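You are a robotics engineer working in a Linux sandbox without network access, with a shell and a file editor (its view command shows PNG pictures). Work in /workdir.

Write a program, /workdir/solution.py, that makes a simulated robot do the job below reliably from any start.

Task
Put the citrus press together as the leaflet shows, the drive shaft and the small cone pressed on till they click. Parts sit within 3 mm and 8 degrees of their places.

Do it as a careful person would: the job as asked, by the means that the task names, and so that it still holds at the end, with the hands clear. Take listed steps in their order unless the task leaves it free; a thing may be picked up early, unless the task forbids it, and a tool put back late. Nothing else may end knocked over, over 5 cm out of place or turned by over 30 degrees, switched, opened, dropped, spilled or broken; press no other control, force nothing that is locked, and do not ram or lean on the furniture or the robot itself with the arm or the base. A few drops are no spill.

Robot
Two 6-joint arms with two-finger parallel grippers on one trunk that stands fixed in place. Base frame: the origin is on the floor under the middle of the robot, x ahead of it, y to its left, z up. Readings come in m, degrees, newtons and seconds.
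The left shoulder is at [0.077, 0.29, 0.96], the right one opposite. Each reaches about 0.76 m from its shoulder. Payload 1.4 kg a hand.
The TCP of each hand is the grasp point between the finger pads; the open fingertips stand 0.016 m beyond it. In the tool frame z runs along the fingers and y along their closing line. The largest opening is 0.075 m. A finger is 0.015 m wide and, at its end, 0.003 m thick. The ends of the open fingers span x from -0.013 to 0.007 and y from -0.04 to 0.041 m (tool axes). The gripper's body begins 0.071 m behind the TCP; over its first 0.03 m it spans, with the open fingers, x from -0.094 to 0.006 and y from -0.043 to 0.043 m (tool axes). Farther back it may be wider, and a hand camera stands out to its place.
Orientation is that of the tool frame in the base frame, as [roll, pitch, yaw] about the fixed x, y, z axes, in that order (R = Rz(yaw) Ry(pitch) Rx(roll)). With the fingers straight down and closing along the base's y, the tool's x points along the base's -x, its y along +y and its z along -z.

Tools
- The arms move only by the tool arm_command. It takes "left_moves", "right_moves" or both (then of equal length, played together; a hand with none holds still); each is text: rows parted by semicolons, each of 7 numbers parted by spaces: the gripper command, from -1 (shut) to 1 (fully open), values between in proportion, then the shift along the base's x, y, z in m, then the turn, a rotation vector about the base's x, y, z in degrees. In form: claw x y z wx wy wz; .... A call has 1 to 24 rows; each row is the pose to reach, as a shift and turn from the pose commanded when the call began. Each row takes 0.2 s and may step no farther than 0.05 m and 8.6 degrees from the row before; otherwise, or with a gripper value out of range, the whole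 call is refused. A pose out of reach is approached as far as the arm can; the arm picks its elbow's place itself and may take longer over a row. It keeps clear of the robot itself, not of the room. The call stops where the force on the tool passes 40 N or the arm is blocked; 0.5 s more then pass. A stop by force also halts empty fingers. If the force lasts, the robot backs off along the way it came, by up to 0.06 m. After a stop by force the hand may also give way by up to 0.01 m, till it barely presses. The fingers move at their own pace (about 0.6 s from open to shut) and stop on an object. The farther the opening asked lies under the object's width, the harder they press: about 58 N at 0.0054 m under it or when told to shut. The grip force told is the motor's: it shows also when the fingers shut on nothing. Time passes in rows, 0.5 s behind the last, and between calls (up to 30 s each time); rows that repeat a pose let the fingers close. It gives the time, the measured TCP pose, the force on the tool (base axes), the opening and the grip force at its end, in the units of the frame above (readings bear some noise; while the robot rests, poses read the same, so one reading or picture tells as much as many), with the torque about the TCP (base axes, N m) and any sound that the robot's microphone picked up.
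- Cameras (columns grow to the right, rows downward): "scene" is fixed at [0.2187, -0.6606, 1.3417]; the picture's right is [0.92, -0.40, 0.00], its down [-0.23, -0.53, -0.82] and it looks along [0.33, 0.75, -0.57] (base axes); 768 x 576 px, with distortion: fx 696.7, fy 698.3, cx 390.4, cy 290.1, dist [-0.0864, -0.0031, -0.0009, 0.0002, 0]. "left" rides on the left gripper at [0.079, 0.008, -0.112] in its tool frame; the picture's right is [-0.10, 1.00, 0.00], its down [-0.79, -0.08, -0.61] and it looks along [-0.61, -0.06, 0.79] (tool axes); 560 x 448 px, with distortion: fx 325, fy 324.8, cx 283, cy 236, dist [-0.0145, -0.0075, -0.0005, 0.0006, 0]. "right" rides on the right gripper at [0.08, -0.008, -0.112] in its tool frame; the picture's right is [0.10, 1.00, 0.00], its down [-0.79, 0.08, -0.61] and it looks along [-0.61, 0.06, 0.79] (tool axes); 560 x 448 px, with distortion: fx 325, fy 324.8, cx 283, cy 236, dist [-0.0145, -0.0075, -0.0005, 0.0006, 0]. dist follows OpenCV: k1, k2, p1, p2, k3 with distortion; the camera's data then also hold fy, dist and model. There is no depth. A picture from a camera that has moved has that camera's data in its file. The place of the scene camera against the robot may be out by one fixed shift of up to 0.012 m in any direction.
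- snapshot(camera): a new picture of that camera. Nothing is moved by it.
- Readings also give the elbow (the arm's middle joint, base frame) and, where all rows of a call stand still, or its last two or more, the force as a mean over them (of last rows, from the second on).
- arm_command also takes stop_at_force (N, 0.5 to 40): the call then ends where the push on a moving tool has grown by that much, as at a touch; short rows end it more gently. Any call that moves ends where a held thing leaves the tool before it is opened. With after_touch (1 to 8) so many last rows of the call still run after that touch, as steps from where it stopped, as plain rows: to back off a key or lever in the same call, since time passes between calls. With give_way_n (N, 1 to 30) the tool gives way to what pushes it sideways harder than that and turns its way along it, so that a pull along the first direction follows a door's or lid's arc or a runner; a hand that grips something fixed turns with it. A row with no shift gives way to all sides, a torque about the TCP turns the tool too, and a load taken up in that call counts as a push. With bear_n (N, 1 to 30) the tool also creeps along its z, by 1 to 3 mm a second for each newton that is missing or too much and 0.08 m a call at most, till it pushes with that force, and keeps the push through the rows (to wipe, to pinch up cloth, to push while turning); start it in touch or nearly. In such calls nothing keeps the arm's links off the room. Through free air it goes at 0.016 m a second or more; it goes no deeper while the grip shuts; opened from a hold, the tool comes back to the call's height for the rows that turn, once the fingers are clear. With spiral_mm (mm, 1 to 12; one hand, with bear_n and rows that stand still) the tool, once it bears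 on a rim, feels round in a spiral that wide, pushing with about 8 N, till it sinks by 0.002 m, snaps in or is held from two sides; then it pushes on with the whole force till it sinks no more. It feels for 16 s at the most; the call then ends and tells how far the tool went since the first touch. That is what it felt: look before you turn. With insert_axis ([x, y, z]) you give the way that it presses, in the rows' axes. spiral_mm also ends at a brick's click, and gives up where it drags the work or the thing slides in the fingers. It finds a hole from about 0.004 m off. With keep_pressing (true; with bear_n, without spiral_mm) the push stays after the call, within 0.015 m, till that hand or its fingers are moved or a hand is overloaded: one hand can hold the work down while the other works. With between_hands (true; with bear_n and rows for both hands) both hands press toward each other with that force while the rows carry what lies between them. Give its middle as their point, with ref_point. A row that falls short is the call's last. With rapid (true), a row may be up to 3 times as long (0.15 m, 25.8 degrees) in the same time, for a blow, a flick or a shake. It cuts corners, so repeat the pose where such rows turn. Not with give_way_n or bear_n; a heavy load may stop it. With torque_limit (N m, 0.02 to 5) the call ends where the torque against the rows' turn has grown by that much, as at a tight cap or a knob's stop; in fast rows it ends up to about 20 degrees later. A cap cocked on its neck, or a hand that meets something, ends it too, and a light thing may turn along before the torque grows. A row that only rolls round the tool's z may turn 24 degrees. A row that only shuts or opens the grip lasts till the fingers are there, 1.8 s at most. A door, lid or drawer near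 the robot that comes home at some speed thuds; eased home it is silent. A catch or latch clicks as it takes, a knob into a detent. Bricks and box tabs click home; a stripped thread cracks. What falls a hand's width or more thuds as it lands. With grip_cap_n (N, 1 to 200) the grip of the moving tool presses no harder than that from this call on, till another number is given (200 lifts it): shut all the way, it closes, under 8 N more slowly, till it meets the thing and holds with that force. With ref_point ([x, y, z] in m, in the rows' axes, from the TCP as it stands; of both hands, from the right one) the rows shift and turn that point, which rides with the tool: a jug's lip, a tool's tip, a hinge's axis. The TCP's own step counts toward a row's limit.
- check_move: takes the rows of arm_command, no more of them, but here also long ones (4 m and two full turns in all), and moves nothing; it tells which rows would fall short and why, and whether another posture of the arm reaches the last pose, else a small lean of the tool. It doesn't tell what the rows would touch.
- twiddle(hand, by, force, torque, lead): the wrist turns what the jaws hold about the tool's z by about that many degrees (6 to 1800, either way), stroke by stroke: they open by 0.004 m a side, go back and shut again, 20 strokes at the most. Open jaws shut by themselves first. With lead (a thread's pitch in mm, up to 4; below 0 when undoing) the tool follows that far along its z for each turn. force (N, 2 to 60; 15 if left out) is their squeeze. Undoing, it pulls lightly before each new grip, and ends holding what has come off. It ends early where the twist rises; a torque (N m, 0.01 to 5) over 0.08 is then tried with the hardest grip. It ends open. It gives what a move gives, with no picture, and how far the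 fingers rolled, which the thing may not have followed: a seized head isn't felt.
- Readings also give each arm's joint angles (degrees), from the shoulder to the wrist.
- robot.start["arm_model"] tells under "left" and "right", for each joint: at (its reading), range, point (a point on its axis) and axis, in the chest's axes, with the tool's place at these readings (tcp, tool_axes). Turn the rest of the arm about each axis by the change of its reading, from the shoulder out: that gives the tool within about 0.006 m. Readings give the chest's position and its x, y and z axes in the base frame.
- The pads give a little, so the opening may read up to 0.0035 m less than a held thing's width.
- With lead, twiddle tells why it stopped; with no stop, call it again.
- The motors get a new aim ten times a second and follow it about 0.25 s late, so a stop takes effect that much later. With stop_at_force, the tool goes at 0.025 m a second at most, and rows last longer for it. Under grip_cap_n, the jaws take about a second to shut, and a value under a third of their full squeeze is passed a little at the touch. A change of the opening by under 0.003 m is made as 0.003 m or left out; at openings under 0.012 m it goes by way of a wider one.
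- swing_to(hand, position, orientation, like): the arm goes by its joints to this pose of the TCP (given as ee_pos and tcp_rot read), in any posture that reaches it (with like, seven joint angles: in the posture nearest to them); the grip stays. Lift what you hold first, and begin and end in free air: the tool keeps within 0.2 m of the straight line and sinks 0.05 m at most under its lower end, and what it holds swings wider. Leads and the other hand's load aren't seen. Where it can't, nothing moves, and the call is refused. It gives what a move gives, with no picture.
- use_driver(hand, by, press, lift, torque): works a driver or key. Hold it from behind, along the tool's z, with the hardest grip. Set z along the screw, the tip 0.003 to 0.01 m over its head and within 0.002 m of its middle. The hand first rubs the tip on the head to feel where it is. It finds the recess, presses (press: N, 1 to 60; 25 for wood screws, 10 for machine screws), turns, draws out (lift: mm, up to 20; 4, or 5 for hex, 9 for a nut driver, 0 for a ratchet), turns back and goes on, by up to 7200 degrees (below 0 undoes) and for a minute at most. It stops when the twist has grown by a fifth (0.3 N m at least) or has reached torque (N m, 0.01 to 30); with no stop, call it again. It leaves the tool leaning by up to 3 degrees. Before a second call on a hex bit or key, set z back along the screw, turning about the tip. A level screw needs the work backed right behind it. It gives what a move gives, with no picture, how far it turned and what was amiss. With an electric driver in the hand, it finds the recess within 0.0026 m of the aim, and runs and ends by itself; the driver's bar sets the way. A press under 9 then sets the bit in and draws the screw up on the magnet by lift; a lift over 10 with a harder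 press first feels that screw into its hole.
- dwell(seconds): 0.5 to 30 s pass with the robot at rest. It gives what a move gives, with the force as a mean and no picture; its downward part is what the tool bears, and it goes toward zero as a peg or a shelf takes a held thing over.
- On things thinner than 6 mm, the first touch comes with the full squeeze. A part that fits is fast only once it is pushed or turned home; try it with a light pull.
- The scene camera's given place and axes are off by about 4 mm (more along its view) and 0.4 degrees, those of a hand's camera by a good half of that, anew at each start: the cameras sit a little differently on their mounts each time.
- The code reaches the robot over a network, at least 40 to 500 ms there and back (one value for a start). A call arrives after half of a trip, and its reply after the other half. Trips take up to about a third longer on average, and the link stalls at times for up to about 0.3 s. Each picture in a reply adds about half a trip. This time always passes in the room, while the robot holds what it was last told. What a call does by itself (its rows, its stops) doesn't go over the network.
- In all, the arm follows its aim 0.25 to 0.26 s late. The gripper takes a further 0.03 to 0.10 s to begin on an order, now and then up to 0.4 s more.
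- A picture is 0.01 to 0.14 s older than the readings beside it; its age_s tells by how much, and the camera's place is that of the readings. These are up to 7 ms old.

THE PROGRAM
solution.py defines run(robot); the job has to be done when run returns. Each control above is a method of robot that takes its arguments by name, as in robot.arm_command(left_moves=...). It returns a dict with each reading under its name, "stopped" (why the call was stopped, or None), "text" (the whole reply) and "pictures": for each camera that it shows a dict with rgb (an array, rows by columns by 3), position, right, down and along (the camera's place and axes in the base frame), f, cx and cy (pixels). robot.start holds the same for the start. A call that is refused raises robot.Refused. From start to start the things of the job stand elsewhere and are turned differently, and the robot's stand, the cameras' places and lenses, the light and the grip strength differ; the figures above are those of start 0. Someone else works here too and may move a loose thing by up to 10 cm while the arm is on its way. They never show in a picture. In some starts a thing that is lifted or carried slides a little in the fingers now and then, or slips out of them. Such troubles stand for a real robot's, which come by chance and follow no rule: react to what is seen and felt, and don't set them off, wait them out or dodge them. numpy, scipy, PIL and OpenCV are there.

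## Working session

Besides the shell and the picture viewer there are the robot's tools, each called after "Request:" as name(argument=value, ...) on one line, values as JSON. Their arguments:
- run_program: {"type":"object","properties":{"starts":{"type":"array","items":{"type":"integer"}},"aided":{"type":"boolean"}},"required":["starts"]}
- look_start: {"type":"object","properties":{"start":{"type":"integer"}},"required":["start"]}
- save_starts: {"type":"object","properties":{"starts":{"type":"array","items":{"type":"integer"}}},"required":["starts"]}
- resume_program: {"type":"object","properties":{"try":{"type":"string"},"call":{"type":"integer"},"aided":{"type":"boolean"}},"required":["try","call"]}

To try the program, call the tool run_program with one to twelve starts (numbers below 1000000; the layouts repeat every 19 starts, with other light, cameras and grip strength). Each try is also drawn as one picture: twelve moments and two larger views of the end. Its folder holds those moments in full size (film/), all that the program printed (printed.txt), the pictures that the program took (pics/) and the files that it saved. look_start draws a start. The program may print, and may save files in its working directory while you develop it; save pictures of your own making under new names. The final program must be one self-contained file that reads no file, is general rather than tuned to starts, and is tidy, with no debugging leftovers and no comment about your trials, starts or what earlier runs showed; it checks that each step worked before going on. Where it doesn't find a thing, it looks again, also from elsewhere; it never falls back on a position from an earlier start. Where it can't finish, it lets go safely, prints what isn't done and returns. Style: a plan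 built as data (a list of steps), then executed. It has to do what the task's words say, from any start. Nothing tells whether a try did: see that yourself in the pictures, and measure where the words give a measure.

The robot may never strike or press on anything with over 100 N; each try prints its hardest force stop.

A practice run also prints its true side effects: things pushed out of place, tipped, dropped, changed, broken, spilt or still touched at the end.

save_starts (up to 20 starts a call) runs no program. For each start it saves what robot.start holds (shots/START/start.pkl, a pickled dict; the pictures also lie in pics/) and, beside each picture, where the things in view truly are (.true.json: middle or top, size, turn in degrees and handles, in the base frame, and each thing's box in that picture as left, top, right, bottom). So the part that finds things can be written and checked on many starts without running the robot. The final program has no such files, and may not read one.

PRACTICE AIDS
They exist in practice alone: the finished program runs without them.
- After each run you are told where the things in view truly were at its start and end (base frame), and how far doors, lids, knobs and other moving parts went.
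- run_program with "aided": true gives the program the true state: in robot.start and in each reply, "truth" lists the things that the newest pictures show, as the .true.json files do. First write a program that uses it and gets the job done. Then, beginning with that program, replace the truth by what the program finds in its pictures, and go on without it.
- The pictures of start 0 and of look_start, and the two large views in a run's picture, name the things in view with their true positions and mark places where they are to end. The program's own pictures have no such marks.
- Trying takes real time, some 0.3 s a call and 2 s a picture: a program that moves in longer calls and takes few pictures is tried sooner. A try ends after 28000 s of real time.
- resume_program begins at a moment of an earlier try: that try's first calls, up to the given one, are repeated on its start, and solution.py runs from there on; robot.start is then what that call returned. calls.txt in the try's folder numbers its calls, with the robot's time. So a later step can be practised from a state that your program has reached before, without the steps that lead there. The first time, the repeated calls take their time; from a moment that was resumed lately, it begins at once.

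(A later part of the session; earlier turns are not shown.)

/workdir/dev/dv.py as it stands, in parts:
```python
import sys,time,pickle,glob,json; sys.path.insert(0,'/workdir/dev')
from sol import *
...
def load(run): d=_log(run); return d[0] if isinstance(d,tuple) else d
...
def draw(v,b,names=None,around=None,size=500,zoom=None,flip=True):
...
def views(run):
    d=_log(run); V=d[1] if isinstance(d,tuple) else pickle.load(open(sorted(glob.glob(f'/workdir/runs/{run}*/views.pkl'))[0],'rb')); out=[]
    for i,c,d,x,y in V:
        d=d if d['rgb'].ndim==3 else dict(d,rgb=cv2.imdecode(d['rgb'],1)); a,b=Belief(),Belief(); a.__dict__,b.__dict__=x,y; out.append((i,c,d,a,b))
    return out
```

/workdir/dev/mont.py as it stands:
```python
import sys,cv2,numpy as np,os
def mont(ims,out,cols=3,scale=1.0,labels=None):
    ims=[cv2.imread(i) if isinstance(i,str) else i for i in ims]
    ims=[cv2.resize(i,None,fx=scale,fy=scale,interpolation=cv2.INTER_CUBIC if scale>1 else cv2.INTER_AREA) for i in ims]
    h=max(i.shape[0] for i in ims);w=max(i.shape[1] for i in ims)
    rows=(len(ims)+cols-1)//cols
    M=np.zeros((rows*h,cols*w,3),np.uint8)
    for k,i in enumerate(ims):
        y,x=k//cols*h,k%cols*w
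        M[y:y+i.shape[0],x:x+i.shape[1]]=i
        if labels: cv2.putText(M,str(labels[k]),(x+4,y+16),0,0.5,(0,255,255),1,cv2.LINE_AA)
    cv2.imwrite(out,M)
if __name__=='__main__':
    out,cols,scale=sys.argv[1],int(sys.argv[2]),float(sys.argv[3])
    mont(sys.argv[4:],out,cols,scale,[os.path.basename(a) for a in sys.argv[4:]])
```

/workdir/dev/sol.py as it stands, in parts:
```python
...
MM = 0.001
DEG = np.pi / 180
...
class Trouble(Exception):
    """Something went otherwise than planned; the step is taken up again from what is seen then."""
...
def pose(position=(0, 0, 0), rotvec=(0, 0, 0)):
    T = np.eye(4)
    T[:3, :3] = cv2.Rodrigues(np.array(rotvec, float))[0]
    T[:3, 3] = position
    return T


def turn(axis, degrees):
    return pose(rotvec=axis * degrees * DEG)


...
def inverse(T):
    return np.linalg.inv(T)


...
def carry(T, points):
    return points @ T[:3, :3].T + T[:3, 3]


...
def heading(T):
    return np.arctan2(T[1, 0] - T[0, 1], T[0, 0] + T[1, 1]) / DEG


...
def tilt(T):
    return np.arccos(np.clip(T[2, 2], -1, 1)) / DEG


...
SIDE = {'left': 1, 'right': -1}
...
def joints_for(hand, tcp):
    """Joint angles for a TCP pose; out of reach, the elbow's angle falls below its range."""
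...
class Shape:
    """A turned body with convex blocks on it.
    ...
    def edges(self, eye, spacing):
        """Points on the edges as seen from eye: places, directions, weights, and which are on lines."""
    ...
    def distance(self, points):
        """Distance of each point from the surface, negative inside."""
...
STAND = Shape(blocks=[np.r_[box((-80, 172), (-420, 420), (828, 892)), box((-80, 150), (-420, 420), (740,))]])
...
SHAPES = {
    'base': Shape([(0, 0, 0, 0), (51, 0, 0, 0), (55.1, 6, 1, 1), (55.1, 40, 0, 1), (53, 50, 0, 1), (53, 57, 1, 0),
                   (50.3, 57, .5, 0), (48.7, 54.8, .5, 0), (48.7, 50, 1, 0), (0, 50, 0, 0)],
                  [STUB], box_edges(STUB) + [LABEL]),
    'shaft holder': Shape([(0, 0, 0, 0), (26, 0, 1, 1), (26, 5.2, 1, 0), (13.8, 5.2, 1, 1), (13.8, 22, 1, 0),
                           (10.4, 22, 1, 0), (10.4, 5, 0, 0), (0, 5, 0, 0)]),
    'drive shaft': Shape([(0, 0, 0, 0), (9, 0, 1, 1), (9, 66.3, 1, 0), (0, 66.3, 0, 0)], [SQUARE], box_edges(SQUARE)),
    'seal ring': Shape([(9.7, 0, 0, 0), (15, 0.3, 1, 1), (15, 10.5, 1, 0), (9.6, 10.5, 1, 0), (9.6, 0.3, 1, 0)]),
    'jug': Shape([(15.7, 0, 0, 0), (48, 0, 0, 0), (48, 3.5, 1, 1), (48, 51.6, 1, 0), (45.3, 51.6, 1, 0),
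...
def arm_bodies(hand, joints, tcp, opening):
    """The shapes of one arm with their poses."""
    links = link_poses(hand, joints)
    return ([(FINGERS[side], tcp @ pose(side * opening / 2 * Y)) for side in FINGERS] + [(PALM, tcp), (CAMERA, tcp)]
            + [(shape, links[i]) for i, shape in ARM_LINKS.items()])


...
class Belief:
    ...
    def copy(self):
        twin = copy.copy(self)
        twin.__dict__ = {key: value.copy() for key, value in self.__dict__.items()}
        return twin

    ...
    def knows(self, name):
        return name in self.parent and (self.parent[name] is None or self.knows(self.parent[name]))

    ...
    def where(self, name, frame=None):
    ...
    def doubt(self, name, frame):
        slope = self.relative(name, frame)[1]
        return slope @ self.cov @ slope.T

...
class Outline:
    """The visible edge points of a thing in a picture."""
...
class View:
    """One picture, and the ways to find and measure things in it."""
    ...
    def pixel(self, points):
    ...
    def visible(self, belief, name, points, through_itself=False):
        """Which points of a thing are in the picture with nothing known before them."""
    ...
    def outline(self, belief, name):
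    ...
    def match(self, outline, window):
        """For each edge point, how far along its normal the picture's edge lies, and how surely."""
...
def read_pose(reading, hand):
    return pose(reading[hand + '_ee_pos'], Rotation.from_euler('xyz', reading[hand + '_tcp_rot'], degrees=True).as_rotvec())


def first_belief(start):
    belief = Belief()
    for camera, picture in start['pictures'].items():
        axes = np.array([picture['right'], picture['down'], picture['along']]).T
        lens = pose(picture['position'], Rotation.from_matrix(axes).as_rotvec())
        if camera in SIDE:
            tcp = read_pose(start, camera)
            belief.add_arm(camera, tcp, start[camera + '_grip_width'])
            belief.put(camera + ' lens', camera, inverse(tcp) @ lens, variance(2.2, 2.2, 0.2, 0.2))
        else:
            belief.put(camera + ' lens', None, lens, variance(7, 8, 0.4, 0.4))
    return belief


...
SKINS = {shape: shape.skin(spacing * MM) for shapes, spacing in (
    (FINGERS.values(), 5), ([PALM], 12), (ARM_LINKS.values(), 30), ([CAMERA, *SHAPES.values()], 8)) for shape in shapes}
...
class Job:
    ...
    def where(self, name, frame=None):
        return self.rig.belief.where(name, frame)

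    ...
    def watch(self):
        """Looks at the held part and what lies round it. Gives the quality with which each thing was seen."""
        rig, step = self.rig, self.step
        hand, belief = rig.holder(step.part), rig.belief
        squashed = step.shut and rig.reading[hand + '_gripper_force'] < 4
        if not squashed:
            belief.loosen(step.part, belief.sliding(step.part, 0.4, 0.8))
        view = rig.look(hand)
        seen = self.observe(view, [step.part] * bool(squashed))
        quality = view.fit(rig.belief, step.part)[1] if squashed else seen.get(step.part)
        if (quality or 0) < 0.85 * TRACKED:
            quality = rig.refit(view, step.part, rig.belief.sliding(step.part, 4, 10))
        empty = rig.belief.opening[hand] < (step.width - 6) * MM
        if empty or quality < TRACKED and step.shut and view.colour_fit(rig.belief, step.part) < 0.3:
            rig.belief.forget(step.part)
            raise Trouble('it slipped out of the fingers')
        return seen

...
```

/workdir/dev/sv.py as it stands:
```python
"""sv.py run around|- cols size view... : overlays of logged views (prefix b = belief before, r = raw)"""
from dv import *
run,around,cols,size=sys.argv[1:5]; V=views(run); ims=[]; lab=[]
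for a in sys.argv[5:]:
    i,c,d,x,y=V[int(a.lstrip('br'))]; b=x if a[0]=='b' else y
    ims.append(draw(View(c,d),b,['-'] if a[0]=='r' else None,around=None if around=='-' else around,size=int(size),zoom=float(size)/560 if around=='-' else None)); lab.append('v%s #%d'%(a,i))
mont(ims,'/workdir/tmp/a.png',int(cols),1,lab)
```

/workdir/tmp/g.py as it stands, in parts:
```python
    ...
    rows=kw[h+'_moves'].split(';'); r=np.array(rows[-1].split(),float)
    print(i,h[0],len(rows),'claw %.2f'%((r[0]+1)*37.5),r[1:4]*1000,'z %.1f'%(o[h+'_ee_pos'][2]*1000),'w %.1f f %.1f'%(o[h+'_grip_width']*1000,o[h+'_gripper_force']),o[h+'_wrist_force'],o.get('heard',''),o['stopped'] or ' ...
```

View /workdir/tmp/a.png

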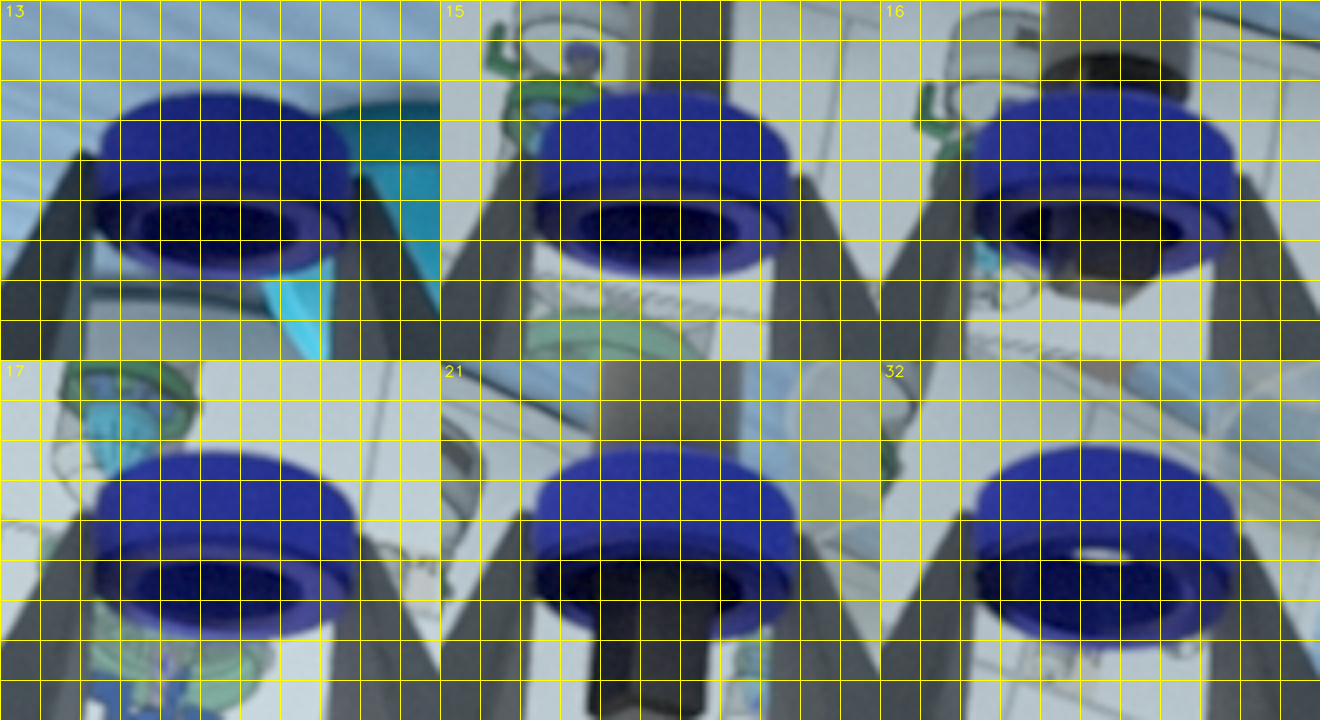

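```bash
cd /workdir; cat > tmp/r1.py <<'E'
import sys; sys.path.insert(0,'/workdir/dev')
from dv import *
import sol
np.set_printoptions(precision=2, suppress=True, linewidth=200)
N='seal ring'
def ring(ro,ri,h): return Shape([(ri, 0, 0, 0), (ro, 0.3, 1, 1), (ro, h, 1, 0), (ri, h, 1, 0), (ri, 0.3, 1, 0)])
def fit(v,b,k0=1):
    # params: du,dv (perp to ray), ro, ri, h, ky(squash along hand y), kx
    p=np.array([0,0,15,9.6,10.5,k0,1.,0]); b=b.copy(); L0=b.local[N].copy(); held=b.parent[N] in SIDE
    sol.SHAPES[N]=SH=ring(15,9.6,10.5)
    T=b.where(N,v.lens); eye=inverse(T)[:3,3]
    pts,al,w,_=SH.edges(eye,0.001); seen=v.visible(b,N,pts); pts,al,w=pts[seen],al[seen],w[seen]
    r=np.hypot(pts[:,0],pts[:,1]); outer=r>0.012
    u=inverse(L0)[:3,1] if held else Y; u=u*(1,1,0); u/=np.linalg.norm(u); e=np.cross(u,Z)
    def proj(p,d=0):
        q=pts+d*al; q=q.copy(); q[:,:2]*=np.where(outer,p[2]/15,p[3]/9.6)[:,None]; q[:,2]*=p[4]/10.5
        q=q+np.outer(q@u,u)*(p[5]-1)+np.outer(q@e,e)*(p[6]-1); q=carry(pose(rotvec=u*p[7]*DEG),q)
        return v.pixel(carry(T,q)+np.array([p[0],p[1],0])*MM)
    free=[0,1,4,5,6,7] if held else [0,1,2,3,4]
    for win in (4,3,2,1.5,1,1,.7,.7):
        px=proj(p); t=proj(p,1e-5)-px; n=t[:,::-1]*(-1,1)/np.linalg.norm(t,axis=1)[:,None]
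        g,s=v.match(Outline(px,n,w,None,None),win)
        J=np.stack([((proj(p+1e-4*np.eye(8)[k])-px)*n).sum(1)*1e4 for k in free],1)
        p[free]+=np.linalg.solve(J.T@(J*s[:,None])+1e-3*np.eye(len(free)),J.T@(s*g))
    return p,np.sqrt((s*g*g).sum()/s.sum()),len(pts),np.linalg.norm(T[:3,3])*1000
for run in ['015_start22','015_start24','015_start26','015_start31','015_start37']:
    V=views(run); L=load(run); first=None
    for k,(i,c,d,x,y) in enumerate(V):
        if c=='scene' or not y.knows(N): continue
        b=y.copy(); par=b.parent[N]
        if par=='base' and y.parent.get('jug')!='base':
            b.local[N]=pose(0.05*Z); 
        elif par==c:
            if first is None: first=x.local[N]
            b.local[N]=first
        elif par is None and np.linalg.norm(y.where(N,c+' lens')[:3,3])<0.22: first=None
        else: continue
        v=View(c,d)
        if v.outline(b,N) is None or (par=='base' and np.linalg.norm(y.where(N,c+' lens')[:3,3])>0.3): continue
        o=[l[2] for l in L[:i+1] if c+'_gripper_force' in l[2]][-1]
        p,rms,n,dist=fit(v,b,0.96 if par==c else 1); print(run[-2:],k,par,p,'rms %.2f n %d dist %.0f'%(rms,n,dist),'w %.1f f %.1f'%(o[c+'_grip_width']*1000,o[c+'_gripper_force']) if par==c else '')
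E
python tmp/r1.py
```

```text
22 11 None [ 0.13  0.67 15.08  9.45  9.43  1.    1.    0.  ] rms 0.28 n 239 dist 166 
22 12 None [ 0.16  0.47 15.07  9.34  9.84  1.    1.    0.  ] rms 0.35 n 222 dist 153 
22 13 right [-0.5   2.26 15.    9.6   8.2   0.98  1.92  9.5 ] rms 0.44 n 173 dist 147 w 28.1 f 0.6
22 14 right [-0.68  2.4  15.    9.6   8.01  0.99  2.   10.07] rms 0.45 n 173 dist 147 w 28.1 f 0.6
22 15 right [-0.49  2.09 15.    9.6   8.28  0.98  1.88  9.36] rms 0.51 n 173 dist 147 w 28.1 f 0.5
22 16 right [ 0.06 -0.43 15.    9.6  11.56  0.97  0.77 -4.72] rms 0.64 n 144 dist 147 w 28.5 f 2.7
22 17 base [-0.34  0.46 15.09  9.84  8.43  1.    1.    0.  ] rms 0.32 n 126 dist 220 
22 21 base [ 1.24  0.81 16.05  9.6   8.87  1.    1.    0.  ] rms 0.29 n 34 dist 174 
22 22 base [-0.53 -0.3  15.03  9.79  9.82  1.    1.    0.  ] rms 0.45 n 180 dist 229 
22 23 base [-0.59 -0.13 15.04  9.6  10.03  1.    1.    0.  ] rms 0.56 n 181 dist 221 
22 24 base [-0.59  0.18 15.02  9.86  9.68  1.    1.    0.  ] rms 0.50 n 130 dist 233 
22 25 base [-0.37  0.02 15.05  9.98  8.95  1.    1.    0.  ] rms 0.30 n 160 dist 242 
22 26 base [-0.34 -0.1  15.01  9.58  9.89  1.    1.    0.  ] rms 0.51 n 178 dist 175 
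24 11 None [-0.26  0.6  15.1   9.26  9.75  1.    1.    0.  ] rms 0.39 n 232 dist 166 
24 12 None [-0.13  0.02 14.79  9.03 10.5   1.    1.    0.  ] rms 0.54 n 222 dist 153 
24 13 left [ 0.12  0.25 15.    9.6  10.22  0.94  1.44  5.71] rms 0.57 n 169 dist 151 w 28.0 f 1.0
24 14 left [ 0.   -0.04 15.    9.6  10.66  0.95  1.08  2.45] rms 0.45 n 169 dist 151 w 28.0 f 1.6
24 15 left [-0.05 -0.34 15.    9.6  10.97  0.93  1.04  1.83] rms 0.55 n 169 dist 151 w 28.0 f 0.8
24 16 left [-0.2  -0.51 15.    9.6  11.03  0.95  0.87  0.19] rms 0.48 n 165 dist 151 w 27.6 f 54.9
24 17 left [-0.09 -0.35 15.    9.6  10.91  0.95  0.94  0.87] rms 0.48 n 165 dist 151 w 27.6 f 55.2
24 18 left [-0.13 -0.63 15.    9.6  11.22  0.95  0.78 -1.42] rms 0.48 n 165 dist 151 w 27.6 f 54.8
24 19 left [ 0.17  0.29 15.    9.6  10.45  0.96  1.36  4.33] rms 0.56 n 134 dist 151 w 27.6 f 55.1
24 20 left [-0.07 -0.24 15.    9.6  10.91  0.95  1.06  1.87] rms 0.45 n 134 dist 151 w 27.6 f 55.3
24 22 base [-0.23 -0.46 14.85 10.67 10.09  1.    1.    0.  ] rms 0.16 n 32 dist 211 
24 24 base [-0.32  0.06 14.77  9.05  9.44  1.    1.    0.  ] rms 0.36 n 106 dist 237 
24 25 base [-2.48 -0.11 16.57  9.6   9.36  1.    1.    0.  ] rms 0.23 n 52 dist 221 
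24 26 base [-0.61  0.19 14.93  9.01  9.56  1.    1.    0.  ] rms 0.36 n 101 dist 235 
24 31 base [ 0.06  0.29 15.03  9.95  9.05  1.    1.    0.  ] rms 0.26 n 180 dist 247 
24 32 base [ 0.12 -0.18 14.76 10.34 11.24  1.    1.    0.  ] rms 0.62 n 178 dist 176 
26 11 None [ 0.03  0.45 15.24  9.15  9.99  1.    1.    0.  ] rms 0.43 n 222 dist 155 
26 13 left [ 0.62  0.24 15.    9.6  10.78  0.94  2.88  7.07] rms 0.48 n 171 dist 149 w 28.2 f 1.4
26 14 left [-0.79 -2.4  15.    9.6  10.53  1.02  1.76  6.18] rms 0.47 n 171 dist 149 w 28.2 f 2.0
26 15 left [ 0.03 -0.74 15.    9.6   8.62  1.06  0.55 15.13] rms 0.65 n 171 dist 149 w 28.2 f 1.2
26 16 left [ -1.12  -2.37  15.     9.6   12.16   1.03  -1.81 -32.75] rms 0.77 n 91 dist 149 w 28.4 f 2.6
26 17 left [ 1.76  2.01 15.    9.6   9.84  1.05  2.46 10.31] rms 0.51 n 170 dist 149 w 28.1 f 0.1
31 11 None [ 0.05  0.69 15.04  9.32  9.53  1.    1.    0.  ] rms 0.31 n 237 dist 173 
31 12 None [-0.05  0.14 14.73  9.91 10.74  1.    1.    0.  ] rms 0.57 n 222 dist 155 
31 13 right [-0.42  2.72 15.    9.6   8.29  0.95  1.83  9.11] rms 0.48 n 174 dist 151 w 28.1 f 0.4
31 14 right [-0.18  0.85 15.    9.6  10.4   0.94  1.04  2.18] rms 0.62 n 174 dist 151 w 28.1 f 1.3
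31 15 right [-0.18  1.55 15.    9.6   9.21  0.94  1.34  5.93] rms 0.54 n 174 dist 151 w 28.1 f 0.8
31 16 right [-0.31  1.95 15.    9.6   8.85  0.99  1.6   8.11] rms 0.59 n 146 dist 151 w 28.1 f 51.2
31 17 right [ 0.01  0.31 15.    9.6  11.07  0.97  0.84 -2.22] rms 0.64 n 174 dist 151 w 28.1 f 51.0
31 18 right [-0.45  2.59 15.    9.6   8.27  0.99  1.79  8.81] rms 0.53 n 174 dist 151 w 28.1 f 50.4
31 19 right [-0.5   2.69 15.    9.6   8.21  0.99  1.92  9.71] rms 0.51 n 174 dist 151 w 28.1 f 51.2
31 20 right [-0.44  2.37 15.    9.6   8.48  0.99  1.72  7.75] rms 0.50 n 144 dist 151 w 28.1 f 50.5
31 21 right [-0.19  1.79 15.    9.6   9.09  0.98  1.31  2.82] rms 0.56 n 144 dist 151 w 28.1 f 49.8
31 22 right [-0.49  2.74 15.    9.6   8.17  1.    1.7   6.93] rms 0.49 n 174 dist 151 w 28.1 f 50.6
31 23 right [-0.42  2.51 15.    9.6   8.34  1.    1.57  5.86] rms 0.48 n 174 dist 151 w 28.1 f 50.5
31 24 right [-0.4   2.43 15.    9.6   8.44  0.99  1.59  5.93] rms 0.50 n 174 dist 151 w 28.1 f 50.0
31 25 right [-0.31  2.3  15.    9.6   8.63  0.99  1.54  4.98] rms 0.52 n 144 dist 151 w 28.1 f 50.4
31 26 right [-0.21  1.95 15.    9.6   9.05  0.98  1.26  0.7 ] rms 0.46 n 141 dist 151 w 27.8 f 49.9
31 27 right [-0.5   2.86 15.    9.6   8.13  1.    1.63  5.46] rms 0.51 n 172 dist 151 w 27.8 f 49.5
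31 28 right [-0.43  2.79 15.    9.6   8.19  1.    1.59  5.14] rms 0.49 n 172 dist 151 w 27.8 f 49.5
31 29 right [-0.44  2.7  15.    9.6   8.27  0.99  1.61  5.26] rms 0.52 n 172 dist 151 w 27.8 f 49.1
31 30 right [-0.39  2.43 15.    9.6   8.58  0.99  1.5   3.71] rms 0.51 n 142 dist 151 w 27.8 f 49.6
31 31 right [  0.16   0.14  15.     9.6   12.12   0.95   0.71 -11.79] rms 0.69 n 141 dist 151 w 27.8 f 48.8
31 32 right [-0.48  3.03 15.    9.6   8.05  1.    1.6   4.43] rms 0.55 n 172 dist 151 w 27.8 f 48.8
31 33 right [-0.13  1.58 15.    9.6  10.13  0.97  1.2   0.78] rms 0.56 n 172 dist 151 w 27.8 f 48.8
31 34 None [-0.02  0.59 15.24  9.51  9.68  1.    1.    0.  ] rms 0.26 n 238 dist 176 
31 35 None [ 0.07  0.15 14.93 10.19 10.85  1.    1.    0.  ] rms 0.58 n 223 dist 154 
31 36 left [-0.21 -0.56 15.    9.6  11.38  0.93  0.8  -1.59] rms 0.69 n 172 dist 149 w 28.1 f 1.7
31 37 left [-0.31 -0.7  15.    9.6  12.22  0.92  0.68 -7.15] rms 0.56 n 172 dist 149 w 28.1 f 0.8
31 38 left [ -0.41  -0.69  15.     9.6   13.01   0.92   0.62 -11.38] rms 0.59 n 172 dist 149 w 28.1 f 1.1
31 39 left [ -0.45  -0.77  15.     9.6   13.42   0.97   0.59 -13.44] rms 0.60 n 146 dist 149 w 29.4 f 8.3
31 40 base [ 0.6   4.76 15.13 10.02  3.62  1.    1.    0.  ] rms 0.33 n 119 dist 221 
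31 41 base [-0.23  0.11 15.01  9.33  9.72  1.    1.    0.  ] rms 0.36 n 180 dist 258 
31 42 base [-1.21  0.09 15.83  9.74  9.95  1.    1.    0.  ] rms 0.46 n 93 dist 251 
31 43 base [-0.18  0.14 14.99  9.69  9.93  1.    1.    0.  ] rms 0.47 n 171 dist 257 
31 44 base [ 0.02  0.41 15.12  9.3   9.67  1.    1.    0.  ] rms 0.35 n 102 dist 189 
31 45 base [ 1.13  0.49 16.06 11.31  9.29  1.    1.    0.  ] rms 0.32 n 61 dist 266 
31 47 base [-0.47  0.22 15.41  9.6   9.34  1.    1.    0.  ] rms 0.31 n 49 dist 265 
31 48 base [-0.02  0.72 15.05  9.98  8.82  1.    1.    0.  ] rms 0.27 n 147 dist 244 
31 49 base [ 0.12  0.44 15.15  9.35  8.97  1.    1.    0.  ] rms 0.40 n 177 dist 176 
37 11 None [-0.11  0.62 15.07  9.38  9.51  1.    1.    0.  ] rms 0.33 n 237 dist 176 
37 12 None [-0.06  0.46 15.05  9.25  9.87  1.    1.    0.  ] rms 0.41 n 222 dist 156 
37 13 left [ 0.18  1.2  15.    9.6   9.05  0.93  1.33  4.44] rms 0.45 n 171 dist 152 w 28.0 f 0.8
37 14 left [  0.08  -1.07  15.     9.6   13.82   0.89   0.49 -17.12] rms 0.53 n 171 dist 152 w 28.0 f 0.8
37 15 left [  0.09  -0.91  15.     9.6   12.98   0.91   0.53 -13.47] rms 0.59 n 171 dist 152 w 28.0 f 0.5
37 16 left [ -0.03  -0.91  15.     9.6   12.7    0.94   0.6  -10.52] rms 0.58 n 144 dist 152 w 29.2 f 7.7
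37 17 base [-0.04  0.33 15.05  9.82  8.71  1.    1.    0.  ] rms 0.31 n 133 dist 221 
37 21 base [-0.48  1.01 14.97 10.36  8.18  1.    1.    0.  ] rms 0.23 n 61 dist 234 
37 22 base [-0.46  0.25 15.1   9.16  9.48  1.    1.    0.  ] rms 0.45 n 179 dist 174 
```

```bash
cd /workdir; cat > tmp/c2.py <<'E'
import sys; sys.path.insert(0,'/workdir/dev')
from dv import *
ims=[];lab=[]
for a in sys.argv[1:]:
    run,k=a.split(':'); i,c,d,x,y=views('015_start'+run)[int(k)]
    im=draw(View(c,d),y,['-'],around='seal ring',size=430); im=(255*np.clip(im/200.,0,1)**.55).astype(np.uint8); ims.append(im); lab.append(a)
mont(ims,'/workdir/tmp/a.png',3,1,lab)
E
python tmp/c2.py 26:11 26:12 26:16 22:11 22:12 37:11 37:14 37:16 22:26
```

```text
(no output)
```

View /workdir/tmp/a.png

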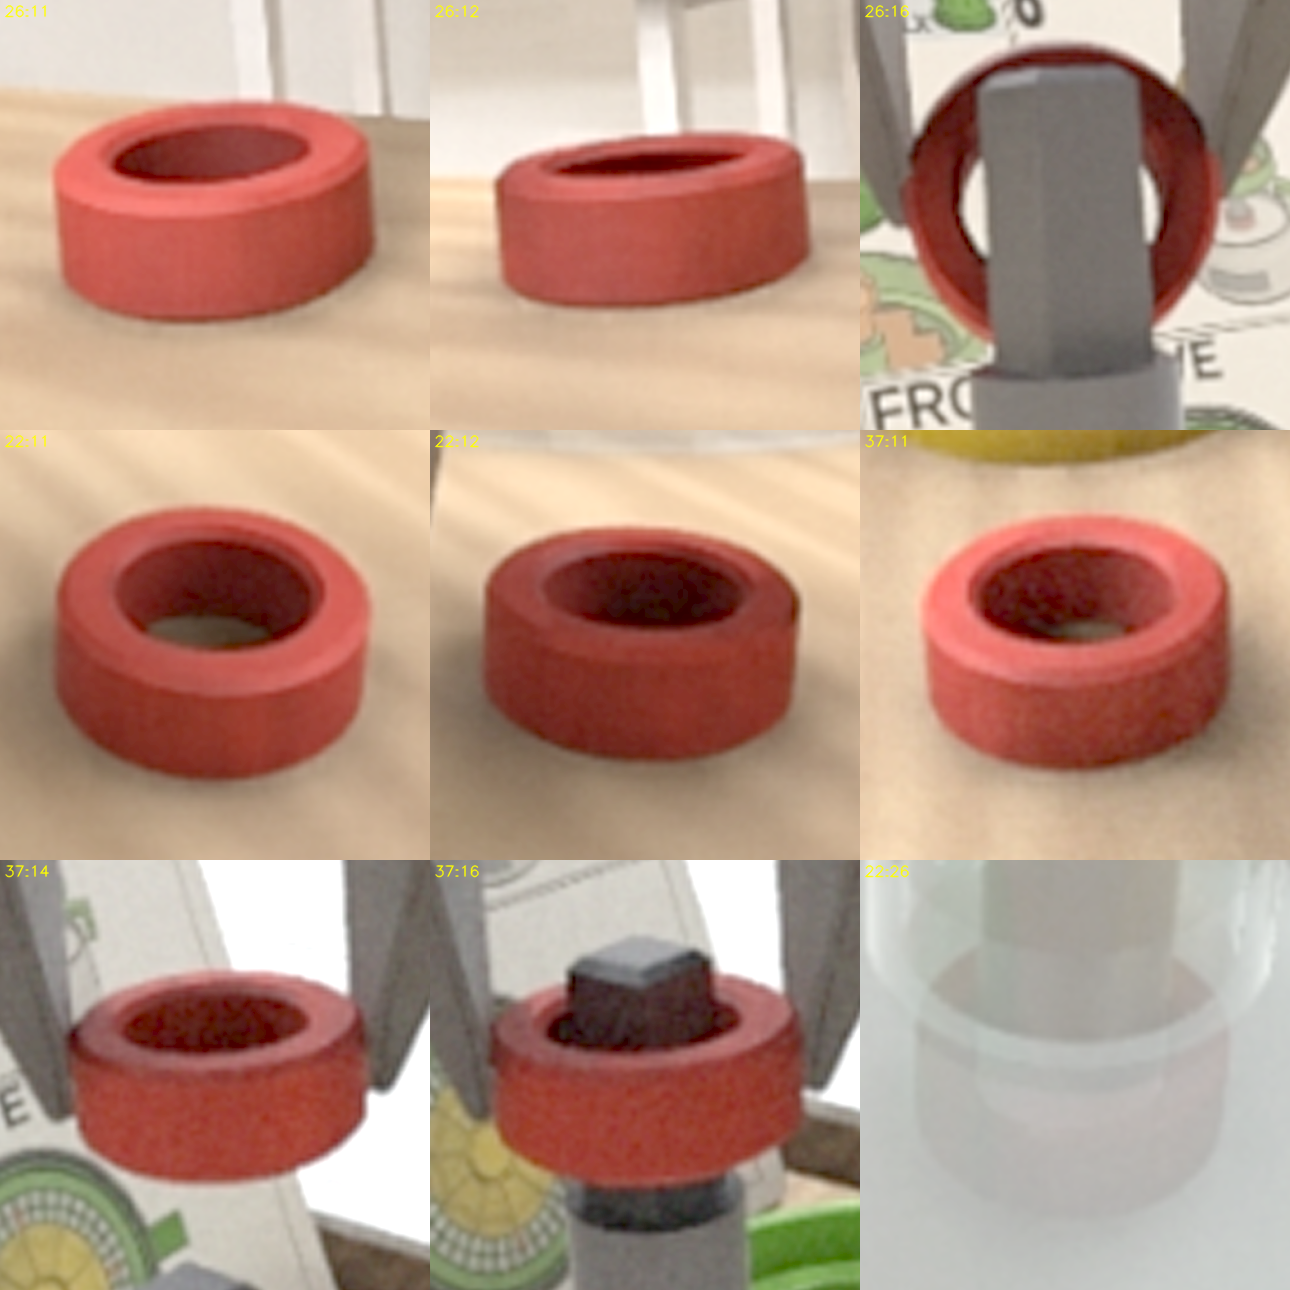

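```bash
cd /workdir
cat > tmp/s1.py <<'E'
import sys; sys.path.insert(0,'/workdir/dev')
from dv import *
np.set_printoptions(precision=1, suppress=True, linewidth=200)
L=load('015_start27')
for i in (84,85,86,88,93,98,99,100):
    n,kw,o=L[i]; h='left'; T=read_pose(o,h); q=joints_for(h,T)
    print(i,T[:3,3]*1000,'yaw',heading(T@turn(Y,180)),'lean',180-tilt(T),'q',q,o['left_joint angles'],o[h+'_grip_width'])
    for s,P in arm_bodies(h,q,T,o[h+'_grip_width'])[:4]:
        pts=carry(P,SKINS[s]); d=STAND.distance(pts); k=d.argmin(); print('   ',d[k]*1000,pts[k]*1000,carry(inverse(T),pts[k])*1000)
print(L[86][2]['text']); print(L[86][1])
E
python tmp/s1.py; cat runs/013_start8/printed.txt | head -50; cat runs/014_start8/printed.txt | head -70
```

```text
84 [ 358.4 -151.   928.3] yaw -139.07825154609588 lean 13.28303388541704 q [ 60.4  66.   14.8  86.1  87.7 -78.4] [60.4, 65.3, 0.0, 16.3, 85.3, 87.7, -78.5] 0.0445
    124.25077844130233 [ 296.3 -213.4 1006.8] [-94.   22.2 -67.6]
    88.60181910655123 [ 260.6 -160.6  975.7] [-84.4 -46.1 -51.6]
    94.37747411430314 [ 266.4 -144.6  985.4] [-70.5 -52.  -64. ]
    168.64921110674885 [ 340.6 -125.5 1059.9] [  -8.   -2. -135.]
85 [218.6 -24.9 917.8] yaw -34.93546866444321 lean 14.208785179508766 q [56.1 36.9 73.  77.5 77.9 20.3] [56.0, 36.9, 0.0, 73.1, 77.5, 77.8, 20.3] 0.0445
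    49.55636291466592 [221.6  -2.8 900.8] [ 7.  22.3 15.5]
    23.3535379207937 [195.4 -41.6 907.9] [  7.  -25.   15.5]
    80.61332051456627 [249.4   0.6 972.6] [  0.7  29.7 -61. ]
    144.0206090918602 [ 184.8   45.2 1036. ] [  90.1   21.  -107.2]
86 [189.2  16.3 822.8] yaw -33.343366357911705 lean 26.77785218279476 q [56.1 48.  83.5 72.3 77.3 20.1] [56.1, 48.0, 0.0, 83.6, 72.2, 77.3, 20.1] 0.0445
    21.38370947576882 [189.8  41.7 811. ] [ 7.  22.3 15.5]
    -3.925492783296139 [164.3   1.9 813.3] [  7.  -25.   15.5]
    8.9404695722963 [180.9 -36.5 886.1] [  8. -52. -64.]
    59.90057258244563 [231.9  -8.2 949.2] [  12.7   -3.9 -135. ]
88 [189.3  17.3 821.8] yaw -33.243366357911725 lean 26.77785218279473 q [56.  47.9 83.9 72.  77.4 20. ] [56.0, 48.0, 0.0, 83.8, 72.0, 77.4, 20.1] 0.0445
    21.680276242431297 [189.8  42.7 810. ] [ 7.  22.2 15.5]
    -3.561550793507777 [164.4   2.9 812.3] [  7.  -25.1  15.5]
    9.132623144838202 [181.1 -35.5 885.1] [  8. -52. -64.]
    60.04325233364466 [232.   -7.1 948.2] [  12.7   -3.9 -135. ]
93 [189.2  17.3 821.9] yaw -33.24041653721343 lean 26.87708428379699 q [56.  48.  83.8 72.1 77.3 20. ] [56.0, 47.9, 0.0, 83.9, 72.0, 77.3, 20.1] 0.0445
    21.536618897434305 [189.7  42.7 810.1] [ 7.  22.2 15.5]
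    -3.7013941931841527 [164.3   2.9 812.5] [  7.  -25.1  15.5]
    9.12420642318451 [181.1 -35.6 885.2] [  8. -52. -64.]
    60.126091962219405 [232.1  -7.2 948.2] [  12.7   -3.9 -135. ]
98 [189.2  17.3 821.8] yaw -33.24041653721343 lean 26.87708428379699 q [56.  48.  83.8 72.1 77.3 20. ] [56.0, 48.0, 0.0, 83.9, 72.0, 77.3, 20.1] 0.0445
    21.5608724574343 [189.7  42.7 810. ] [ 7.  22.2 15.5]
    -3.677140633184153 [164.3   2.9 812.4] [  7.  -25.1  15.5]
    9.12420642318451 [181.1 -35.6 885.1] [  8. -52. -64.]
    60.126091962219405 [232.1  -7.2 948.1] [  12.7   -3.9 -135. ]
99 [187.9  18.3 820.2] yaw -33.261305845383866 lean 26.96550716529316 q [56.1 48.  84.4 71.7 77.3 20.1] [56.0, 47.9, 0.0, 84.4, 71.7, 77.4, 20.1] 0.0275
    16.149346448509473 [183.9  36.6 808.9] [ 7.  13.7 15.5]
    -0.024773256664584187 [167.6  11.1 810.3] [  7.  -16.6  15.5]
    7.818996225556319 [179.8 -34.7 883.4] [  8. -52. -64.]
    58.62984135841276 [228.5   6.9 950.6] [  23.1    6.  -135. ]
100 [188.3  19.2 863.1] yaw -33.30095387084912 lean 27.243039392123336 q [56.  44.  81.1 79.3 77.5 20. ] [56.0, 44.0, 0.0, 81.0, 79.4, 77.4, 20.0] 0.0275
    12.26538691664275 [184.3  37.5 851.9] [ 7.  13.8 15.5]
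    -4.077513565119705 [167.9  12.1 853.3] [  7.  -16.5  15.5]
    25.6706411982483 [197.7 -45.9 915.3] [-15.5 -52.  -64. ]
    87.21023244073456 [252.2  -8.4 979.2] [  -8.    6. -135.]
t: 159.8
left_ee_pos: [0.1892, 0.0163, 0.8228]
left_tcp_rot: [-176.8, -26.6, 145.9]
left_wrist_force: [-0.5, 0.7, 0.6]
left_ft_torque: [0.06, 0.02, 0.0]
left_grip_width: 0.0445
left_gripper_force: 0.0
left_joint angles: [56.1, 48.0, 0.0, 83.6, 72.2, 77.3, 20.1]
left_elbow: [0.1811, 0.1211, 1.137]
left hand out of reach, approached as far as the arm can: row 4 (row 4: the arm would meet the robot's body; short by 0.009 m and 1.0 degrees)
right_ee_pos: [0.251, -0.4493, 0.9696]
right_tcp_rot: [179.9, 10.3, 150.2]
right_wrist_force: [0.2, -0.5, 0.1]
right_ft_torque: [-0.05, -0.02, 0.04]
right_grip_width: 0.0751
right_gripper_force: 0.0
right_joint angles: [-37.7, -6.4, 0.0, 112.1, 64.2, 88.5, -7.8]
right_elbow: [0.053, -0.2941, 1.222]
left joints allow a turn about the tool's z of: [0.0, -70.0]
chest position: [-0.0001, -0.0002, 0.96]
chest axes: [[1.0, 0.0, 0.0], [0.0, 1.0, 0.0], [0.0, 0.0, 1.0]]
{'left_moves': '0.20000 -0.00620 0.00849 -0.02862 3.63001 2.65256 -0.00000; 0.20000 -0.01402 0.01918 -0.05590 7.26002 5.30511 -0.00000; 0.20000 -0.02335 0.03195 -0.08155 10.89003 7.95767 -0.00000; 0.20000 -0.03409 0.04665 -0.10532 14.52004 10.61023 -0.00000; 0.20000 -0.04612 0.06312 -0.12695 18.15005 13.26278 -0.00000; 0.20000 -0.04612 0.06312 -0.12695 18.15005 13.26278 -0.00000'}
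Traceback (most recent call last):
  File "solution.py", line 1778, in run
    try: _run(Proxy(robot))
         ~~~~^^^^^^^^^^^^^^
  File "solution.py", line 1785, in _run
    job.park(OTHER[hand])
    ~~~~~~~~^^^^^^^^^^^^^
  File "solution.py", line 1322, in park
    if np.abs(goal - self.rig.belief.joints[hand]).max() > 5:
                     ~~~~~~~~~~~~~~~~~~~~~~^^^^^^
KeyError: 'left'
== right 0.05 -40 -34 0.757 right hand would fall short: row 15, 16, 17, 18, 19, 20, 21, 22 (row 15: the arm would meet the robot's body; short by 0.008 m and 0.0 degrees; no clear posture reaches the last pose from here)
    10:x230 d34 r28 | 11:x220 d24 r27 | 12:x210 d14 r26 | 13:x200 d12 r25 | 14:x190 d6 r25 | 15:x180 d1 r24 | 16:x170 d-4 r23 | 17:x160 d-6 r22 | 18:x150 d-12 r21 | 19:x140 d-16 r21 | 20:x130 d-16 r19 | 21:x120 d-16 r17 | 22:x110 d-18 r15
== right 0.05 0 -34 0.757 right hand would fall short: row 1, 2, 3, 4, 19, 20, 21, 22 (row 1: joint 4 at its end (1 is at the shoulder); short by 0.072 m and 7.0 degrees; no clear posture reaches the last pose from here; it does with the tool turned by [0.0, 30.0, 0.0] degrees about the base axes)
    11:x220 d29 r18 | 12:x210 d19 r20 | 13:x200 d14 r22 | 14:x190 d9 r24 | 15:x180 d5 r25 | 16:x170 d-0 r26 | 17:x160 d-4 r27 | 18:x150 d-4 r28 | 19:x140 d-4 r29 | 20:x130 d-4 r30 | 21:x120 d-4 r30 | 22:x110 d-7 r31
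== right -0.185 75 -27 0.757 right hand would fall short: row 12, 13, 14, 15, 16, 17, 18, 19, 20, 21, 22 (row 12: the arm would meet the robot's body; short by 0.01 m and 0.0 degrees; no clear posture reaches the last pose from here)
    9:x240 d29 r23 | 10:x230 d19 r22 | 11:x220 d10 r22 | 12:x210 d1 r21 | 13:x200 d-6 r20 | 14:x190 d-16 r20 | 15:x180 d-22 r19 | 16:x170 d-22 r19 | 17:x160 d-25 r18 | 18:x150 d-28 r18
== right -0.185 0 -27 0.757 right hand would fall short: row 18, 19, 20, 21, 22 (row 18: the arm would meet the robot's body; short by 0.004 m and 0.0 degrees; no clear posture reaches the last pose from here)
    9:x240 d31 r24 | 10:x230 d21 r23 | 11:x220 d11 r22 | 12:x210 d7 r21 | 13:x200 d4 r20 | 14:x190 d1 r19 | 15:x180 d-2 r18 | 16:x170 d-5 r17 | 17:x160 d-5 r16 | 18:x150 d-5 r15 | 19:x140 d-5 r14 | 20:x130 d-5 r13 | 21:x120 d-12 r12 | 22:x110 d-18 r12
== right -0.1 0 0 0.757 right hand would fall short: row 17, 18, 19, 20, 21, 22 (row 17: the arm would meet the robot's body; short by 0.012 m and 0.0 degrees; no clear posture reaches the last pose from here)
    3:x300 d30 r24 | 4:x290 d20 r23 | 5:x280 d10 r22 | 6:x270 d-0 r22 | 7:x260 d-10 r21 | 8:x250 d-20 r20 | 9:x240 d-26 r19 | 10:x230 d-26 r18 | 11:x220 d-26 r18 | 12:x210 d-26 r17 | 13:x200 d-26 r16 | 14:x190 d-26 r15 | 15:x180 d-26 r15 | 16:x170 d-26 r14 | 17:x160 d-26 r14 | 18:x150 d-26 r13
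== right -0.1 90 0 0.757 right hand would fall short: row 11, 12, 13, 14, 15, 16, 17, 18, 19, 20, 21, 22 (row 11: the arm would meet the robot's body; short by 0.008 m and 0.0 degrees; no clear posture reaches the last pose from here)
    8:x250 d32 r20 | 9:x240 d22 r19 | 10:x230 d12 r19 | 11:x220 d2 r18 | 12:x210 d-8 r18 | 13:x200 d-18 r17
== right -0.1 90 0 0.8 right hand would fall short: row 11, 12, 13, 14, 15, 16, 17, 18, 19, 20, 21, 22 (row 11: the arm would meet the robot's body; short by 0.008 m and 0.0 degrees; no clear posture reaches the last pose from here)
    8:x250 d32 r21 | 9:x240 d22 r20 | 10:x230 d12 r20 | 11:x220 d2 r19 | 12:x210 d-8 r19 | 13:x200 d-18 r18
== right 0 0 0 0.85 right hand would fall short: row 17, 18, 19, 20, 21, 22 (row 17: the arm would meet the robot's body; short by 0.011 m and 0.0 degrees; no clear posture reaches the last pose from here)
    13:x200 d26 r27 | 14:x190 d17 r27 | 15:x180 d7 r26 | 16:x170 d-3 r26 | 17:x160 d-13 r25 | 18:x150 d-23 r25
== right 0 90 0 0.85 right hand would fall short: row 13, 14, 15, 16, 17, 18, 19, 20, 21, 22 (row 13: the arm would meet the robot's body; short by 0.008 m and 0.0 degrees; no clear posture reaches the last pose from here)
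    8:x250 d32 r31 | 9:x240 d22 r32 | 10:x230 d19 r31 | 11:x220 d11 r31 | 12:x210 d5 r30 | 13:x200 d-3 r30 | 14:x190 d-10 r29 | 15:x180 d-17 r29 | 16:x170 d-25 r29
== right 0 0 22 0.8 right hand would fall short: row 14, 15, 16, 17, 18, 19, 20, 21, 22 (row 14: the arm would meet the robot's body; short by 0.004 m and 0.0 degrees; no clear posture reaches the last pose from here)
    1:x330 d15 r28 | 2:x330 d15 r28 | 3:x300 d-8 r26 | 4:x290 d-18 r25 | 5:x280 d-24 r25
== left 0.05 -30 -34 0.757 left hand would fall short: row 1, 2, 16, 17, 18, 19, 20, 21, 22 (row 1: joint 4 at its end (1 is at the shoulder); short by 0.041 m and 7.0 degrees; no clear posture reaches the last pose from here)
    10:x230 d34 r14 | 11:x220 d24 r16 | 12:x210 d14 r18 | 13:x200 d13 r19 | 14:x190 d6 r21 | 15:x180 d2 r22 | 16:x170 d-3 r23 | 17:x160 d-4 r25 | 18:x150 d-5 r26 | 19:x140 d-9 r28 | 20:x130 d-16 r29 | 21:x120 d-16 r30 | 22:x110 d-16 r29
== left -0.1 -150 43 0.757 left hand would fall short: row 12, 13, 14, 15, 16, 17, 18, 19, 20, 21, 22 (row 12: the arm would meet the robot's body; short by 0.011 m and 0.0 degrees; no clear posture reaches the last pose from here)
    9:x240 d26 r21 | 10:x230 d16 r23 | 11:x220 d6 r24 | 12:x210 d-4 r26 | 13:x200 d-14 r28 | 14:x190 d-24 r29
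```

```bash
cd /workdir; python dev/sv.py 015_start22 - 3 430 r56 r57 r58 r62 r65 r66; ls runs/015_start22 runs/015_start22/film
```

```text
runs/015_start22:
calls.txt
cp_conl_311.pkl
cp_cons_278.pkl
cp_covd_374.pkl
cp_jugj_167.pkl
cp_rins_97.pkl
cp_shad_44.pkl
cp_strs_211.pkl
cp_survey_5.pkl
cp_wipw_244.pkl
film
film.png
log.pkl
pics
printed.txt
solution.py

runs/015_start22/film:
00_0s.png
01_42s.png
02_77s.png
03_104s.png
04_133s.png
05_168s.png
06_242s.png
07_302s.png
08_379s.png
09_470s.png
10_637s.png
11_702s.png
```

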